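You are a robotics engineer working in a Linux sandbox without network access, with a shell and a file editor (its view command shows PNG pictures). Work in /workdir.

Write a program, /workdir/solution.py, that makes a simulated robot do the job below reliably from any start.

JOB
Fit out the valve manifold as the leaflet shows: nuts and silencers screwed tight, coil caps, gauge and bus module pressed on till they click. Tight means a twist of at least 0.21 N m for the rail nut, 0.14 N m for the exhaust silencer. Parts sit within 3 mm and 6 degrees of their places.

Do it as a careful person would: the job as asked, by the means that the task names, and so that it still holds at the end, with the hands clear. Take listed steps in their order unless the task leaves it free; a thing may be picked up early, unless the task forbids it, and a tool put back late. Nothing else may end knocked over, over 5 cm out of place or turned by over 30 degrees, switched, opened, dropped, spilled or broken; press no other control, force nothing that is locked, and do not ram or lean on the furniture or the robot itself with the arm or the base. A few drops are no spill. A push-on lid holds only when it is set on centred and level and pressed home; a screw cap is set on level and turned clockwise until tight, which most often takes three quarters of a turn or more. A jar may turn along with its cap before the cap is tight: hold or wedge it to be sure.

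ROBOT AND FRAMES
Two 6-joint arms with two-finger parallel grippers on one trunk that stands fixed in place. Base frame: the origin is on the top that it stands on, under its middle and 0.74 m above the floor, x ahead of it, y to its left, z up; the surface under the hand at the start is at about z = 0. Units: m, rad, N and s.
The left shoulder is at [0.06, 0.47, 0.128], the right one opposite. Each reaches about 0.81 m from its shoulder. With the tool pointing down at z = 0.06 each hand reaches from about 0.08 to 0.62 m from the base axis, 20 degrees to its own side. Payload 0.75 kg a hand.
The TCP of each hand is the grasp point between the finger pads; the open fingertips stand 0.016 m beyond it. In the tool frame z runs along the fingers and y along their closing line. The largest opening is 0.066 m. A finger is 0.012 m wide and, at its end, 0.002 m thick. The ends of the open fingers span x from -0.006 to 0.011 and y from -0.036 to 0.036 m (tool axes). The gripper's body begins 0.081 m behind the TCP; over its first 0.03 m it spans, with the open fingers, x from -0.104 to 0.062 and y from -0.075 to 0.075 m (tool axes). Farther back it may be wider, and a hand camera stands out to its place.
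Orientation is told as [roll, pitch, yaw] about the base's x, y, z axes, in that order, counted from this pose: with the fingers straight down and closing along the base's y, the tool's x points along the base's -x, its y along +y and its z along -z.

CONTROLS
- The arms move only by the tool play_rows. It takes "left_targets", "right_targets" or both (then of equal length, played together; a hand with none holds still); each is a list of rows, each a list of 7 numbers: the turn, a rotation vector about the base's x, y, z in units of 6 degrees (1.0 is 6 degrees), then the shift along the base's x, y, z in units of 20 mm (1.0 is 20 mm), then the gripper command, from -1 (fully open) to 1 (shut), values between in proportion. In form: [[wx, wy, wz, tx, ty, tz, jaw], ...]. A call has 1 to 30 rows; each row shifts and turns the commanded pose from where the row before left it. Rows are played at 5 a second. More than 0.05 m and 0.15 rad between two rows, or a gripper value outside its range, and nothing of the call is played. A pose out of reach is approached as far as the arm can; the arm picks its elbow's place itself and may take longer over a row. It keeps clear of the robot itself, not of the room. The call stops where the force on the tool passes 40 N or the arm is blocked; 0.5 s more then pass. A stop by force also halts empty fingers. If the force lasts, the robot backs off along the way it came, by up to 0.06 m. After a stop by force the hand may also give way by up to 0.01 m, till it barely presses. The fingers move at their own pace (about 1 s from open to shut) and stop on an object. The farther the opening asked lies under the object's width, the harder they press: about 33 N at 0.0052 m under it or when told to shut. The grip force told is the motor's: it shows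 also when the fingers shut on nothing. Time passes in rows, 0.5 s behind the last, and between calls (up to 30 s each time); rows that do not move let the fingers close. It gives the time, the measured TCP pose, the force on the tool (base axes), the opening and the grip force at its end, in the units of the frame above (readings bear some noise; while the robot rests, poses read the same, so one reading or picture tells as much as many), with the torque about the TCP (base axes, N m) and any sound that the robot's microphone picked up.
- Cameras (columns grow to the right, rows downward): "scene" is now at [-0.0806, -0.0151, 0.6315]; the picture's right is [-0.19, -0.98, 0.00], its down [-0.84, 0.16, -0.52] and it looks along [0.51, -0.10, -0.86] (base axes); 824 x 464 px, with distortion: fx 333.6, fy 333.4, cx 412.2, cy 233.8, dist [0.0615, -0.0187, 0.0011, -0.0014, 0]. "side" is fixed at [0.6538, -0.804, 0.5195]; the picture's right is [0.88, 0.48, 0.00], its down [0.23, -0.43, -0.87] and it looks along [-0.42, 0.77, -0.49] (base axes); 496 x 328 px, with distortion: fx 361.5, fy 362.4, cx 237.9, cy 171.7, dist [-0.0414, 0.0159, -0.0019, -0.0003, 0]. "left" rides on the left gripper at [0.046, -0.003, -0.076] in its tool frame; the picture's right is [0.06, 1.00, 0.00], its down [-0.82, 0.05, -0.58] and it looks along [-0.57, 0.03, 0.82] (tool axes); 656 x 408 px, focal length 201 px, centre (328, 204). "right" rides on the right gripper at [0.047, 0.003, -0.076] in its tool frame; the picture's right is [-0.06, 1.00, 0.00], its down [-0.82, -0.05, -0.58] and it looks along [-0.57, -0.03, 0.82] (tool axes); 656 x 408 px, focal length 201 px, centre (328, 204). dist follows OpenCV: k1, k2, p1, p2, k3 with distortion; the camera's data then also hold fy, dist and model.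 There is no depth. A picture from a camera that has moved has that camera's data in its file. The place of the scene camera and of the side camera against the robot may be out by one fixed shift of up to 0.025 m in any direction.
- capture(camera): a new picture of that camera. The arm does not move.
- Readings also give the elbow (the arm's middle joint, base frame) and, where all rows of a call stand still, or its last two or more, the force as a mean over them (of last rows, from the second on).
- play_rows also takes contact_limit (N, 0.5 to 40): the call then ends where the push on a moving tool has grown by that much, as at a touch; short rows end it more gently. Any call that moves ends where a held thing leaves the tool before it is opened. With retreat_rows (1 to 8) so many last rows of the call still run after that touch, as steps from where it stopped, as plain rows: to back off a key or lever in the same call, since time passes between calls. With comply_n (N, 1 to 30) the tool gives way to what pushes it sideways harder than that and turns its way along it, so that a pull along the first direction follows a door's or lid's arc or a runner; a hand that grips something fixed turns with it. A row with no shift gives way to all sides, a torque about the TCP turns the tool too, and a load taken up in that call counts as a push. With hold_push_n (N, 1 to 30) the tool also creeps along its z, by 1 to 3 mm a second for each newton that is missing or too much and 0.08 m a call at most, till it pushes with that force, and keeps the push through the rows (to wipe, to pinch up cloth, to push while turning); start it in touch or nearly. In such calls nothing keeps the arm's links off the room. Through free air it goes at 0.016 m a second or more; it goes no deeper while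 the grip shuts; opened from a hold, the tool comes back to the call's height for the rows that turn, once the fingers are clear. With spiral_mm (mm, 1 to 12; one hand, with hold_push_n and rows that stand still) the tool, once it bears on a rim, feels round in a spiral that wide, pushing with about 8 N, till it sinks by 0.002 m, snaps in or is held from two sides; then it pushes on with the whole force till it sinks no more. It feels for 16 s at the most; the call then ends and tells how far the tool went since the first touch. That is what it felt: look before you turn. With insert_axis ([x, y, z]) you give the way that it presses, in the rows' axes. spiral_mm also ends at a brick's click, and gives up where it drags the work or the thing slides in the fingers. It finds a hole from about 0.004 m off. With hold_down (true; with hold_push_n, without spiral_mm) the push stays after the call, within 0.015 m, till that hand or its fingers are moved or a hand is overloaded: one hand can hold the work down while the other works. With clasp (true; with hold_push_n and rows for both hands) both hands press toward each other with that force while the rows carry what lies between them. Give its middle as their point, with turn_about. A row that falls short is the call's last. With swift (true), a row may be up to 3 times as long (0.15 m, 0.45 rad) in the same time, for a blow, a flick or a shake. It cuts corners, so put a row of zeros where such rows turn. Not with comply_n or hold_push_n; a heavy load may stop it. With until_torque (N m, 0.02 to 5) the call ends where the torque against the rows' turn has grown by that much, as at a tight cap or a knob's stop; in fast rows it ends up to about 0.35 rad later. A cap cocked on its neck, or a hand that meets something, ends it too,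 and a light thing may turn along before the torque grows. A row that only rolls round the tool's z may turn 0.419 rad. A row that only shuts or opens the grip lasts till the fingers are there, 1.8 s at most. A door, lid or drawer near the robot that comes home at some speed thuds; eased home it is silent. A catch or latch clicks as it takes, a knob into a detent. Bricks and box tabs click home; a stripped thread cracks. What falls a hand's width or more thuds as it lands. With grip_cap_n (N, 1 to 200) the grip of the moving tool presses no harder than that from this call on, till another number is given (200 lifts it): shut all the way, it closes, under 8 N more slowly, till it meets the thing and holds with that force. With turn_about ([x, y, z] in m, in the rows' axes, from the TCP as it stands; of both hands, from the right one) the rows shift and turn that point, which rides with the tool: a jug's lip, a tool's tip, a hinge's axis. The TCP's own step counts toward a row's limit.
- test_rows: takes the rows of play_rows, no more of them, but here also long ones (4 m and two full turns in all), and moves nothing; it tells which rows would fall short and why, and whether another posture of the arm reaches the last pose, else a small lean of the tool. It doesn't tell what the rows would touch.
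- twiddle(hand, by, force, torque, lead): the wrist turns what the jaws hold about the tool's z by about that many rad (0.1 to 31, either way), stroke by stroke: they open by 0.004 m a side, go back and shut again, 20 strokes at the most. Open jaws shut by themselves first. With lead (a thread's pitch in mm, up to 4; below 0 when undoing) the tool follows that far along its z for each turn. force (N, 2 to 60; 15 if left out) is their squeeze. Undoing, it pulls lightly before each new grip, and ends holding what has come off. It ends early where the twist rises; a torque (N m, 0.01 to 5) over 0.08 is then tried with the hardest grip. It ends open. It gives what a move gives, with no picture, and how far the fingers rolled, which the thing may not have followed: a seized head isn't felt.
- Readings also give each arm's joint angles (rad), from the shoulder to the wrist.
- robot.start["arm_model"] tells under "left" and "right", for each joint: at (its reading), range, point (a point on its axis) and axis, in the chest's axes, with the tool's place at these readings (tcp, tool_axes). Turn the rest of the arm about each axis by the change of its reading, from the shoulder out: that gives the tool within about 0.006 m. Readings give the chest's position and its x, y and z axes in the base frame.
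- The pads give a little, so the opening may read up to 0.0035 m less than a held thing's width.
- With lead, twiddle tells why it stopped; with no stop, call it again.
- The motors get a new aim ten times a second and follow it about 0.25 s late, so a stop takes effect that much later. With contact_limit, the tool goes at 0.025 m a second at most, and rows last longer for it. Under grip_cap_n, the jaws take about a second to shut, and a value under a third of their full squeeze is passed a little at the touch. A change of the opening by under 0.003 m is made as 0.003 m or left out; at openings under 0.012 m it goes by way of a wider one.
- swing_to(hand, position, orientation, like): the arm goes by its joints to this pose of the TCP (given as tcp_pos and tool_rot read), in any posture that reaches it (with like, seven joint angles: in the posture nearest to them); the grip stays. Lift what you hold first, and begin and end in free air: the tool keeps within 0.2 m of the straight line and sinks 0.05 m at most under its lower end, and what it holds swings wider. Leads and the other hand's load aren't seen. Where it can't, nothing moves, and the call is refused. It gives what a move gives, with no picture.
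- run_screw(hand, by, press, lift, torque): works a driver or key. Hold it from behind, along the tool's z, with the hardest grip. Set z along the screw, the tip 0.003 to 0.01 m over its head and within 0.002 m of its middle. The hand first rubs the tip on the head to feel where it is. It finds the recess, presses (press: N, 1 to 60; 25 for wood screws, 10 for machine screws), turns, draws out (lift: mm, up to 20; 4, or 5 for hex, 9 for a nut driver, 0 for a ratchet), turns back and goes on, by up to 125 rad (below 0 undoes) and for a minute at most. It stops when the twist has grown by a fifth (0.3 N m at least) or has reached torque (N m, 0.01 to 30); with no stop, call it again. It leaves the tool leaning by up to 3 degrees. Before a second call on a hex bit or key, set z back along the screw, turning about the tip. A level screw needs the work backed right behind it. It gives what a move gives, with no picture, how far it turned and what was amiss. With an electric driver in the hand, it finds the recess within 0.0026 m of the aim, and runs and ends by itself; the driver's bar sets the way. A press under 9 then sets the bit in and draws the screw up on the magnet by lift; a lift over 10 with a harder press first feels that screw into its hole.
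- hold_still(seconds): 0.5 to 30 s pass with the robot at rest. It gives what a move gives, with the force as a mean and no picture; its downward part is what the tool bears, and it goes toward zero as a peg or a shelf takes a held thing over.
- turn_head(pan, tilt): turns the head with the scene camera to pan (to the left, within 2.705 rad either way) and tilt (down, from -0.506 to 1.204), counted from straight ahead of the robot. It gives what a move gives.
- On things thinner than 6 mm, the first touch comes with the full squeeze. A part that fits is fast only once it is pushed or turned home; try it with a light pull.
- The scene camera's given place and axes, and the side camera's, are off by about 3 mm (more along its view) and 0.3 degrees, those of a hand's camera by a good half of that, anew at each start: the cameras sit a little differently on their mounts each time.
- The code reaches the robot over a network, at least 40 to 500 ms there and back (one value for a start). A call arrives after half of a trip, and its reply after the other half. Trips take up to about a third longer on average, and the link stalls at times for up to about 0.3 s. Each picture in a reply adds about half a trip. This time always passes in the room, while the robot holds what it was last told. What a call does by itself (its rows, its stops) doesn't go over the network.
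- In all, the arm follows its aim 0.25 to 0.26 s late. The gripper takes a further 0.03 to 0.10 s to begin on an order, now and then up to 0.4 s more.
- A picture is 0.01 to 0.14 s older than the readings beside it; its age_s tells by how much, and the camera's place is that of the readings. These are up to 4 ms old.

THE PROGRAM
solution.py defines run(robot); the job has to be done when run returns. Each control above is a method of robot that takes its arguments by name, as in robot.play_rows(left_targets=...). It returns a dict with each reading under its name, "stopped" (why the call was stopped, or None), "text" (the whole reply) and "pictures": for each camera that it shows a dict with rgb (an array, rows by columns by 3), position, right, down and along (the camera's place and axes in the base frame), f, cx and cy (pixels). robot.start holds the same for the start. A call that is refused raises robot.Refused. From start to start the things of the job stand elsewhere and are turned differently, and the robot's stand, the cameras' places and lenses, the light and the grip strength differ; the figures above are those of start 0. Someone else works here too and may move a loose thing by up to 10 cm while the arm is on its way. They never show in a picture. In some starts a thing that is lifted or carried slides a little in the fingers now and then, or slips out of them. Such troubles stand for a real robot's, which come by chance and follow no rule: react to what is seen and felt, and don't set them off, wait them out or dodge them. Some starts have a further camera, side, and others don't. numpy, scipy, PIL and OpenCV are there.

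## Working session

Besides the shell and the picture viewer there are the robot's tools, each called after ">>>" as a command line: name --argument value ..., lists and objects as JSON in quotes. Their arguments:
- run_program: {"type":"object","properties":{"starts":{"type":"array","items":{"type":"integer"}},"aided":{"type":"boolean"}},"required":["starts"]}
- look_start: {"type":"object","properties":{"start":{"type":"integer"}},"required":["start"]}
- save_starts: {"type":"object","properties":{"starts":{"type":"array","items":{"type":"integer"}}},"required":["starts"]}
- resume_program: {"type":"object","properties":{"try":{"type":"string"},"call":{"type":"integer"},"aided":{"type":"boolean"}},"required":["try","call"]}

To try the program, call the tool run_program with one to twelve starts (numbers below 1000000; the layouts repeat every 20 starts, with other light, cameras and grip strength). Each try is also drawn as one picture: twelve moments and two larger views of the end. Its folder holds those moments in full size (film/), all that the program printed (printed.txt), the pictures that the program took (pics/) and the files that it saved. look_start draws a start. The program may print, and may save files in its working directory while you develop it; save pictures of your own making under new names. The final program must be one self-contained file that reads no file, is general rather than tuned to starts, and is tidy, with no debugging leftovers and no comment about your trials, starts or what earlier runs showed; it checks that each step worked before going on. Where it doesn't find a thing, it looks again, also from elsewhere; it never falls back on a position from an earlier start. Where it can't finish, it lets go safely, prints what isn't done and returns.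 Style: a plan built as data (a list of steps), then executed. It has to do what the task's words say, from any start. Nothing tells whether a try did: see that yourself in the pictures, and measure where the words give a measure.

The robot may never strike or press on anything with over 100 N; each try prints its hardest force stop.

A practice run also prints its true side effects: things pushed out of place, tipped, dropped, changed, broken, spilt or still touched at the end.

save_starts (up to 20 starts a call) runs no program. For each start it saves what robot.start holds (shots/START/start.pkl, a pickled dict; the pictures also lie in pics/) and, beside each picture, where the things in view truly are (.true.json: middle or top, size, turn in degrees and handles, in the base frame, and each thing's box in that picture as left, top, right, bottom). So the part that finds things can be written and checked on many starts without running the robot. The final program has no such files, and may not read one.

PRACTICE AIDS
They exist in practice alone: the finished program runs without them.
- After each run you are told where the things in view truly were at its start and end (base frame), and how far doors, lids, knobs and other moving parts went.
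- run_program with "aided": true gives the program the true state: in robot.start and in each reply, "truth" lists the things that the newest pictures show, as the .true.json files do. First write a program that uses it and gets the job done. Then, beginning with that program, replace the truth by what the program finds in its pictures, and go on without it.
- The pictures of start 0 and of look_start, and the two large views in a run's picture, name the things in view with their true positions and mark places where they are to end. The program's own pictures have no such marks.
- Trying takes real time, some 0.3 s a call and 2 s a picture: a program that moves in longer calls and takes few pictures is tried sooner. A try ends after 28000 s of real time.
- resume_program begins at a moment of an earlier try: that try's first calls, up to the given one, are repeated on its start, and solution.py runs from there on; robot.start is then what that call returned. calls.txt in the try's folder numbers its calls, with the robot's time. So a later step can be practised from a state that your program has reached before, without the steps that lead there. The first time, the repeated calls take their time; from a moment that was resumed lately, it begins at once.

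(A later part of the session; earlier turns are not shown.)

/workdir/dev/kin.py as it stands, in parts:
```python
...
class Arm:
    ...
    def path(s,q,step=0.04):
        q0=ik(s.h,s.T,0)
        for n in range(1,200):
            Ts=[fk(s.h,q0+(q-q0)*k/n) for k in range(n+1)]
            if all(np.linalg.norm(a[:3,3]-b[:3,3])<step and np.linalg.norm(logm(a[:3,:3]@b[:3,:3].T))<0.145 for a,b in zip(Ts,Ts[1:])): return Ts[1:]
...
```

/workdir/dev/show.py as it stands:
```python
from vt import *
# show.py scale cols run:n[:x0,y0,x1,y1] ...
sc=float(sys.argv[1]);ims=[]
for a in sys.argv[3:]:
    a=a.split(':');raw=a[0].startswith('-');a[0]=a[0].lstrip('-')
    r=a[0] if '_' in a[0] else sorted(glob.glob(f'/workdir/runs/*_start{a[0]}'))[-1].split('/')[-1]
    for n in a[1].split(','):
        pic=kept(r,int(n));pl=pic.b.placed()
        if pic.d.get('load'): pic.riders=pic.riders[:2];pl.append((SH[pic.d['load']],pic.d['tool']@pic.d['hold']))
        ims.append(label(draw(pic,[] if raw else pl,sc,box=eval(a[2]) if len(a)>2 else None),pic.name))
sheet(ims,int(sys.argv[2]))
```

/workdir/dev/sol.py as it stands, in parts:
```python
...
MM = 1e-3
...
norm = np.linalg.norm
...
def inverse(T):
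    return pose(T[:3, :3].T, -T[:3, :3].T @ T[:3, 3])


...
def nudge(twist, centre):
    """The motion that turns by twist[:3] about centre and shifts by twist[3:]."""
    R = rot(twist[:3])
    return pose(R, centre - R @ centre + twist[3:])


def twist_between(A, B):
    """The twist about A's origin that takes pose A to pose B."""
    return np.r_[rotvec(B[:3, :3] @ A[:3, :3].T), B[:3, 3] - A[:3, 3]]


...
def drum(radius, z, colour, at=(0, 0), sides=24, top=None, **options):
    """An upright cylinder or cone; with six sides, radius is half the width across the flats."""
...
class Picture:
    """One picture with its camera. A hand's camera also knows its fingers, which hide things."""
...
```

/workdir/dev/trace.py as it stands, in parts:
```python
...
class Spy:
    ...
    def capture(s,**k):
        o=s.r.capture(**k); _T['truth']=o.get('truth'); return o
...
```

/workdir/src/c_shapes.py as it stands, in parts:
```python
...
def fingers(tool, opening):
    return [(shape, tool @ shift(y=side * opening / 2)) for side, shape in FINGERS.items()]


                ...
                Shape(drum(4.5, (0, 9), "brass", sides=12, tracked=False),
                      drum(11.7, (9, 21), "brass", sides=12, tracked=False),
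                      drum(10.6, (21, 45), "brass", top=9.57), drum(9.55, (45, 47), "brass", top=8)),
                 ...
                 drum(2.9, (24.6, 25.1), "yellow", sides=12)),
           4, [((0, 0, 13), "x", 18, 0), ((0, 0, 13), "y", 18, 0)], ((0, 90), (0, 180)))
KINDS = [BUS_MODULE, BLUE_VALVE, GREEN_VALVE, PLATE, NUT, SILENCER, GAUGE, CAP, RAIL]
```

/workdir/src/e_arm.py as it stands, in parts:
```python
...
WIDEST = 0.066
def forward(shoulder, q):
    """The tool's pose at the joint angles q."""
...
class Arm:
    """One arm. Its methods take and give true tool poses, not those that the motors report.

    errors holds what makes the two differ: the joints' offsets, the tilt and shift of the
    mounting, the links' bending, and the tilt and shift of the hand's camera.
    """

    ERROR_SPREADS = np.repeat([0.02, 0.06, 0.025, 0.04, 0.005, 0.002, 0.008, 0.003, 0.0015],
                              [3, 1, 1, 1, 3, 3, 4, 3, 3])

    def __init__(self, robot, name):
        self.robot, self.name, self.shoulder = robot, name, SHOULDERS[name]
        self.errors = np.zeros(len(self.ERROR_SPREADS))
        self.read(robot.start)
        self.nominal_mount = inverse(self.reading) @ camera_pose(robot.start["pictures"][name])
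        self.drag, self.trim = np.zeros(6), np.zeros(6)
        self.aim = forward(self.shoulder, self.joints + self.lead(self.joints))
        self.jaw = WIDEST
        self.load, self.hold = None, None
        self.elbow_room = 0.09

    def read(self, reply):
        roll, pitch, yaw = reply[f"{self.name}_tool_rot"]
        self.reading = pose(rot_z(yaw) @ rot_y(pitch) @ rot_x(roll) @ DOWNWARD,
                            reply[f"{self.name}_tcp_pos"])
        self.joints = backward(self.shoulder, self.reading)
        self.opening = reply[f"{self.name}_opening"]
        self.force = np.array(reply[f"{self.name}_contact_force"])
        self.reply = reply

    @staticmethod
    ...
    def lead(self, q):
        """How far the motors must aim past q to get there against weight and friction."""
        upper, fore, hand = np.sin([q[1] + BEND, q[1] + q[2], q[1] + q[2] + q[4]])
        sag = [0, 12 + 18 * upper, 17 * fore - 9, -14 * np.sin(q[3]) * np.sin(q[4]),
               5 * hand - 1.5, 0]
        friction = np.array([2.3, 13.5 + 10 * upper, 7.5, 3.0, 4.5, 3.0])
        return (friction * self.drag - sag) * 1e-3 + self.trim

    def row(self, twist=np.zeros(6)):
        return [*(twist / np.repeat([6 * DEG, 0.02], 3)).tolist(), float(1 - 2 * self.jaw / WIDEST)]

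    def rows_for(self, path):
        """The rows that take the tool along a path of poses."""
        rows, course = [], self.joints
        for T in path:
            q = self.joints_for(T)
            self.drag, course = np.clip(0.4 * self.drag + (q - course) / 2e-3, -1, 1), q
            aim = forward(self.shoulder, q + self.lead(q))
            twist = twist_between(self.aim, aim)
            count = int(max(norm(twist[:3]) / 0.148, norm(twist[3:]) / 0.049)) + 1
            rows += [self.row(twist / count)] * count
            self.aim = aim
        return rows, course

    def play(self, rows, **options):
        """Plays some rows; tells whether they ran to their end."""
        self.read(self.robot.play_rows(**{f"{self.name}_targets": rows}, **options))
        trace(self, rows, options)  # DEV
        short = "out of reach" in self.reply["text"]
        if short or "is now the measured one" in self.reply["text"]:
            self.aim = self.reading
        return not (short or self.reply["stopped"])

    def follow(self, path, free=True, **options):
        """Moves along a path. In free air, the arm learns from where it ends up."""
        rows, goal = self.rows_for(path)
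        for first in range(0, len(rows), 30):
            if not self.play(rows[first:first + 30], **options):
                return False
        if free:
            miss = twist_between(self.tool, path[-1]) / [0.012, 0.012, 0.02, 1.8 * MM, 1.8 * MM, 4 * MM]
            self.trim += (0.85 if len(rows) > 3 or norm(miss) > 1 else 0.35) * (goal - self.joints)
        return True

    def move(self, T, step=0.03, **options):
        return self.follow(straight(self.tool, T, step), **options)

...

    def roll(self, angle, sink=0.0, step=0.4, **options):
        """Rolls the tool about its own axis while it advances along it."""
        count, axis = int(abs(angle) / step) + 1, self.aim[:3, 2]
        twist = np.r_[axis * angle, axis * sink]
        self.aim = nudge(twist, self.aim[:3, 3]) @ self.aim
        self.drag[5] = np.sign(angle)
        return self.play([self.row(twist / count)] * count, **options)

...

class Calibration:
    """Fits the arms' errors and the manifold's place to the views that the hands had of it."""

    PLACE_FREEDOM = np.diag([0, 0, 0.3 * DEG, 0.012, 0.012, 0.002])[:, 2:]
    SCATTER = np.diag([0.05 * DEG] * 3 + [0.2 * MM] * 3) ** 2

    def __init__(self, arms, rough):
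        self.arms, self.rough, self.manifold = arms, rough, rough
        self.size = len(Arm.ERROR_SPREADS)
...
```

```bash
cd /workdir && python - <<'E'
import re
def sub(f,a,b,n=1):
    s=open(f).read(); assert s.count(a)>=1,(f,a); open(f,'w').write(s.replace(a,b) if n==0 else s.replace(a,b,n))
f='src/e_arm.py'
sub(f,'''                              [3, 1, 1, 1, 3, 3, 4, 3, 3])
''','''                              [3, 1, 1, 1, 3, 3, 4, 3, 3])
    STIFFNESS = np.array([43, 265, 227, 10.4, 37, 10.4])
''')
sub(f,'''        self.errors = np.zeros(len(self.ERROR_SPREADS))
''','''        self.errors = np.zeros(len(self.ERROR_SPREADS))
        self.clicks = 0
''')
sub(f,'''        self.reply = reply
''','''        self.twist = reply[f"{self.name}_ft_torque"][2]
        heard = str(reply.get("heard"))
        self.clicks += heard.count("snap") + heard.count("click") - heard.count("pop")
        self.reply = reply
''')
sub(f,'''    def row(self, twist''','''    def give(self, q):
        """How far the joints give way to each newton with which the tool pushes down."""
        heights = np.array([forward(self.shoulder, q + step)[2, 3] for step in 1e-4 * np.eye(7, 6)])
        return (heights[6] - heights[:6]) / 1e-4 / self.STIFFNESS

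    def row(self, twist''')
s=open(f).read()
a=s.index('    def rows_for'); b=s.index('    def play(')
s=s[:a]+'''    def rows_to(self, q, push=0.0):
        """The rows that take the joints to q, and push down with some newtons if held there."""
        aim = forward(self.shoulder, q + self.lead(q) + (push and push * self.give(q)))
        twist, self.aim = twist_between(self.aim, aim), aim
        count = int(max(norm(twist[:3]) / 0.148, norm(twist[3:]) / 0.049)) + 1
        return [self.row(twist / count)] * count

'''+s[b:]
a=s.index('    def follow('); b=s.index('    def move(')
s=s[:a]+'''    def follow(self, path, free=True, push=0.0):
        """Moves along a path of poses. In free air, the arm learns from where it ends up."""
        rows, course = [], self.joints
        for q in map(self.joints_for, path):
            self.drag, course = np.clip(0.4 * self.drag + (q - course) / 2e-3, -1, 1), q
            rows += self.rows_to(q, push)
        if not all(self.play(rows[first:first + 30]) for first in range(0, len(rows), 30)):
            return False
        if free:
            miss = twist_between(self.tool, path[-1]) / np.r_[12, 12, 20, 1.8, 1.8, 4] / MM
            gain = 0.85 if len(rows) > 3 or norm(miss) > 1 else 0.35
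            self.trim = np.clip(self.trim + gain * (course - self.joints), -0.025, 0.025)
        return True

'''+s[b:]
a=s.index('    def roll('); b=s.index('class Calibration')
s=s[:a]+'''    def roll(self, angle, step=0.4, **options):
        """Rolls the tool about its own axis."""
        count, twist = int(abs(angle) / step) + 1, np.r_[self.aim[:3, 2] * angle, 0, 0, 0]
        self.aim = nudge(twist, self.aim[:3, 3]) @ self.aim
        self.drag[5] = np.sign(angle)
        return self.play([self.row(twist / count)] * count, **options)

    def relax(self):
        """Takes all push off the tool where it is."""
        self.drag[:] = 0
        self.play(self.rows_to(self.joints))

    def set_jaw(self, opening):
        self.jaw = float(np.clip(opening, 0, WIDEST))
        self.play([self.row()])

    def picture(self, placed):
        self.read(self.robot.capture(camera=self.name))
        return Picture(self.reply["pictures"][self.name], self.tool @ self.mount,
                       fingers(inverse(self.mount), self.opening), placed)


'''+s[b:]
open(f,'w').write(s)
f='src/c_shapes.py'
sub(f,'drum(11.7, (9, 21), "brass", sides=12, tracked=False)','drum(11.7, (9, 21), "brass", sides=12)')
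sub(f,'[((0, 0, 13), "x", 18, 0), ((0, 0, 13), "y", 18, 0)]','[((0, 0, 15), axis, 18, 0) for axis in "xy"]')
E
grep -h "seen" runs/011_start{66,69,78}/log.txt | cut -c1-150 | head -40; cd dev; python show.py 2 3 -011_start69:30:230,100,430,260 011_start69:30:230,100,430,260 -011_start66:25:230,100,430,260 011_start66:25:230,100,430,260; grep -n "=====\|  pic" ../runs/011_start69/log.txt | awk '{printf "%s %s %s| ",$2,$3,$4}' | cut -c1-900
```

```text
  seen 0.96 r[-1.4 -0.4 -0. ] t[ 0.2 -0.6  4. ] ecc [-1.2 -0.2 43.5] ([0.377, 0.005, 0.046], -68.0, 0, [0.023, 0.07])
  seen 0.96 r[-1.4 -0.4  0. ] t[-0.  -0.6  3.3] ecc [-0.1 -0.5 39.7] ([0.377, 0.005, 0.046], 24.0, 0, [0.022, 0.069])
  seen 0.96 r[-1.3 -0.3  0. ] t[ 0.1 -0.5  2.6] ecc [-0.4 -0.3 38.6] ([0.377, 0.005, 0.045], 115.0, 0, [0.021, 0.068])
  seen 0.95 r[-1.2 -0.1  0.1] t[ 0.1 -0.5  1.8] ecc [ 0.1 -0.3 35.8] ([0.377, 0.005, 0.044], -154.0, 0, [0.021, 0.068])
  seen 0.95 r[-1.  -0.1 -0. ] t[-0.1 -0.4  1. ] ecc [-1.1  0.3 38.8] ([0.377, 0.005, 0.044], -46.0, 0, [0.02, 0.067])
  seen 0.96 r[-0.9  0.1  0. ] t[ 0.1 -0.5 -0.1] ecc [-0.7 -0.1 38.3] ([0.377, 0.005, 0.043], 46.0, 0, [0.019, 0.066])
  seen 0.95 r[-0.6 -0.  -0. ] t[-0.2 -0.4 -0.5] ecc [ 0.2  0.6 37.9] ([0.377, 0.005, 0.043], -71.0, 0, [0.019, 0.066])
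  seen 0.97 r[-0.6 -0.4 -0.1] t[ 0.  -0.3  3.5] ecc [-0.1  0.4 42. ] ([0.377, -0.06, 0.046], -9.0, 0, [0.023, 0.07])
  seen 0.97 r[-0.9  0.1  0.1] t[-0.  -0.6  2.9] ecc [ 0.9 -0.6 38.1] ([0.377, -0.06, 0.046], 83.0, 0, [0.022, 0.069])
  seen 0.93 r[-0.8 -0.   0.1] t[-0.2 -0.5  2.2] ecc [ 0.8 -1.7 37.3] ([0.377, -0.06, 0.045], 175.0, 0, [0.021, 0.068])
  seen 0.97 r[-0.6 -0.2 -0. ] t[-0.1 -0.5  1.8] ecc [-0.9  0.6 40.5] ([0.377, -0.06, 0.044], -90.0, 0, [0.021, 0.068])
  seen 0.95 r[-0.7 -0.2 -0.1] t[-0.2 -0.5  1.1] ecc [-2.1  1.3 38.8] ([0.377, -0.06, 0.044], 1.0, 0, [0.02, 0.067])
  seen 0.96 r[-0.8  0.1 -0.1] t[-0.3 -0.6  0.3] ecc [ 0.2 -1.4 38.4] ([0.377, -0.06, 0.043], 92.0, 0, [0.019, 0.066])
  seen 0.97 r[-0.6 -0.5 -0. ] t[ 0.2 -0.6  0.1] ecc [-1.9  1.  38.9] ([0.377, -0.06, 0.043], -9.0, 0, [0.019, 0.066])
  seen 0.96 r[-0.8 -0.2 -0. ] t[-0.  -0.6  0.2] ecc [-0.7  2.4 41.1] ([0.377, -0.06, 0.043], -9.0, 0, [0.019, 0.066])
  seen 0.87 r[0.  0.1 0.1] t[-0.2  0.   3.1] ecc [ 0.2  0.6 36.6] ([0.377, 0.055, 0.046], -105.0, 0, [0.023, 0.07])
  seen 0.85 r[-0.3  0.  -0.2] t[-0.1 -0.3  1.9] ecc [-0.2 -0.1 37. ] ([0.377, 0.055, 0.045], -41.0, 0, [0.022, 0.069])
  seen 0.87 r[-0.1  0.1 -0.1] t[-0.2  0.1  1.6] ecc [-1.4  1.1 37.4] ([0.377, 0.055, 0.045], 51.0, 0, [0.021, 0.068])
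  seen 0.83 r[-0.1 -0.3 -0.2] t[0.1 0.1 2.1] ecc [-0.2 -0.4 33.8] ([0.377, 0.055, 0.044], 147.0, 0, [0.021, 0.068])
  seen 0.84 r[-0.3 -0.2 -0.2] t[ 0.1 -0.3  1. ] ecc [-0.4  0.6 34.4] ([0.377, 0.055, 0.044], -96.0, 0, [0.02, 0.067])
  seen 0.83 r[-0.4  0.6 -0. ] t[-0.2  0.   1.1] ecc [ 0.6  0.1 32.9] ([0.377, 0.055, 0.043], 20.0, 0, [0.019, 0.066])
  seen 0.85 r[ 0.1 -0.1 -0.1] t[ 0.2 -0.1  0.2] ecc [-0.5  0.3 35.5] ([0.377, 0.055, 0.043], -104.0, 0, [0.019, 0.066])
  seen 0.92 r[ 0.2  0.7 -0.1] t[-0.2  0.   0.5] ecc [-0.9  4.  37.6] ([0.377, 0.055, 0.043], -105.0, 0, [0.019, 0.066])
  seen 0.84 r[-0.2 -1.2 -0.4] t[ 0.1 -0.   0.4] ecc [ 0.  -0.3 36.8] ([0.377, 0.055, 0.043], -95.0, 0, [0.019, 0.066])
  seen 0.92 r[0.3 0.4 0.1] t[-0.2  0.1  0.6] ecc [ 0.9  4.1 37.2] ([0.377, 0.055, 0.043], -103.0, 0, [0.019, 0.066])
  seen 0.96 r[-0.8 -0.3  0.1] t[ 0.7 -0.7  1.5] ecc [-0.3 -0.1 38. ] ([0.377, -0.01, 0.046], -6.0, 0, [0.023, 0.07])
  seen 0.97 r[-0.7  0.  -0.1] t[-0.2 -0.5  2.8] ecc [ 0.3 -0.2 35.7] ([0.377, -0.01, 0.046], 85.0, 0, [0.022, 0.069])
  seen 0.97 r[-0.7 -0.4  0.1] t[-0.  -0.5  2.1] ecc [-0.7 -0.6 33.8] ([0.377, -0.01, 0.045], -159.0, 0, [0.021, 0.068])
  seen 0.97 r[-0.5 -0.   0.1] t[ 0.1 -0.3  1.3] ecc [-1.8  0.3 40.3] ([0.377, -0.01, 0.044], -47.0, 0, [0.021, 0.068])
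  seen 0.97 r[-0.6 -0.3  0.1] t[ 0.2 -0.4  0.8] ecc [-0.1 -0.2 36.3] ([0.377, -0.01, 0.044], 45.0, 0, [0.02, 0.067])
  seen 0.96 r[-0.8 -0.2  0. ] t[-0.1 -0.6 -0.1] ecc [-1.2 -0.6 37.4] ([0.377, -0.01, 0.043], 133.0, 0, [0.019, 0.066])
  seen 0.09 r[-0.  -0.9 -0. ] t[ 0.3  0.  -4.9] ecc [-2.2  2.1 50.2] ([0.373, -0.046, 0.039], -147.0, 94, [0.021, 0.056])
  seen 0.00 r[-0.1  0.  -0. ] t[-0.  -0.  -5.4] ecc [-0.9  2.2 49.9] ([0.36, -0.061, 0.039], -81.0, 95, [0.021, 0.057])
  seen 0.01 r[-0.1 -0.1  0. ] t[-0.  -0.  -5.7] ecc [ 0.6 -1.5 35.7] ([0.339, -0.076, 0.039], -5.0, 93, [0.021, 0.056])
  seen 0.01 r[-0.1 -0.1 -0. ] t[ 0.  -0.  -6.5] ecc [-0.9  2.2 43.8] ([0.339, -0.076, 0.039], -5.0, 93, [0.021, 0.056])
  seen 0.01 r[-0.3  0.3  0. ] t[-0.1 -0.  -8.9] ecc [-0.1 -0.5 42.8] ([0.339, -0.076, 0.039], -5.0, 93, [0.021, 0.056])
  seen 0.01 r[ 0.1 -0.5 -0. ] t[ 0.   0.  -8.8] ecc [-0.4  0.1 42. ] ([0.339, -0.076, 0.039], -5.0, 93, [0.021, 0.056])
  seen 0.01 r[-0.2 -0.2 -0. ] t[-0.  -0.  -9.1] ecc [ 0.   0.2 43.4] ([0.339, -0.076, 0.039], -5.0, 93, [0.021, 0.056])
  seen 0.01 r[-0.2  0.3 -0. ] t[ -0.   -0.  -10.6] ecc [-0.5 -1.  44. ] ([0.339, -0.076, 0.039], -5.0, 93, [0.021, 0.056])
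  seen 0.01 r[0.2 0.1 0. ] t[-0.  0. -9.] ecc [-0.2  0.6 40.6] ([0.339, -0.076, 0.039], -5.0, 93, [0.021, 0.056])
pic 1 cpu| pic 2 cpu| pic 3 cpu| pic 4 cpu| pic 5 cpu| pic 6 cpu| pic 7 cpu| pic 8 cpu| pic 9 cpu| pic 10 cpu| pic 11 cpu| exhaust silencer 0| pic 12 cpu| pick miss [-0.2| pic 13 cpu| pic 14 cpu| pic 15 cpu| pic 16 cpu| pic 17 cpu| pic 18 cpu| pic 19 cpu| pic 20 cpu| pic 21 cpu| pic 22 cpu| pic 23 cpu| pic 24 cpu| pic 25 cpu| pic 26 cpu| exhaust silencer 0| pic 27 cpu| pick miss [| exhaust silencer 1| pic 28 cpu| pick miss [-0.8| pic 29 cpu| pic 30 cpu| pic 31 cpu| pic 32 cpu| pic 33 cpu| pic 34 cpu| pic 35 cpu| pic 36 cpu| pic 37 cpu| pic 38 cpu| bus module 0| pic 39 cpu| pick miss [-0.6| pic 40 cpu| pic 41 cpu| pic 42 cpu| pic 43 cpu| pic 44 cpu| gauge 0 | pic 45 cpu| pick miss [-0.2| pic 46 cpu| pic 47 cpu| pic 48 cpu| pic 49 cpu| pick miss [-0.5| pic 50 cpu| pic 51 cpu| pic 52 cpu| pic 53 cpu| pic 54 cpu| 
```

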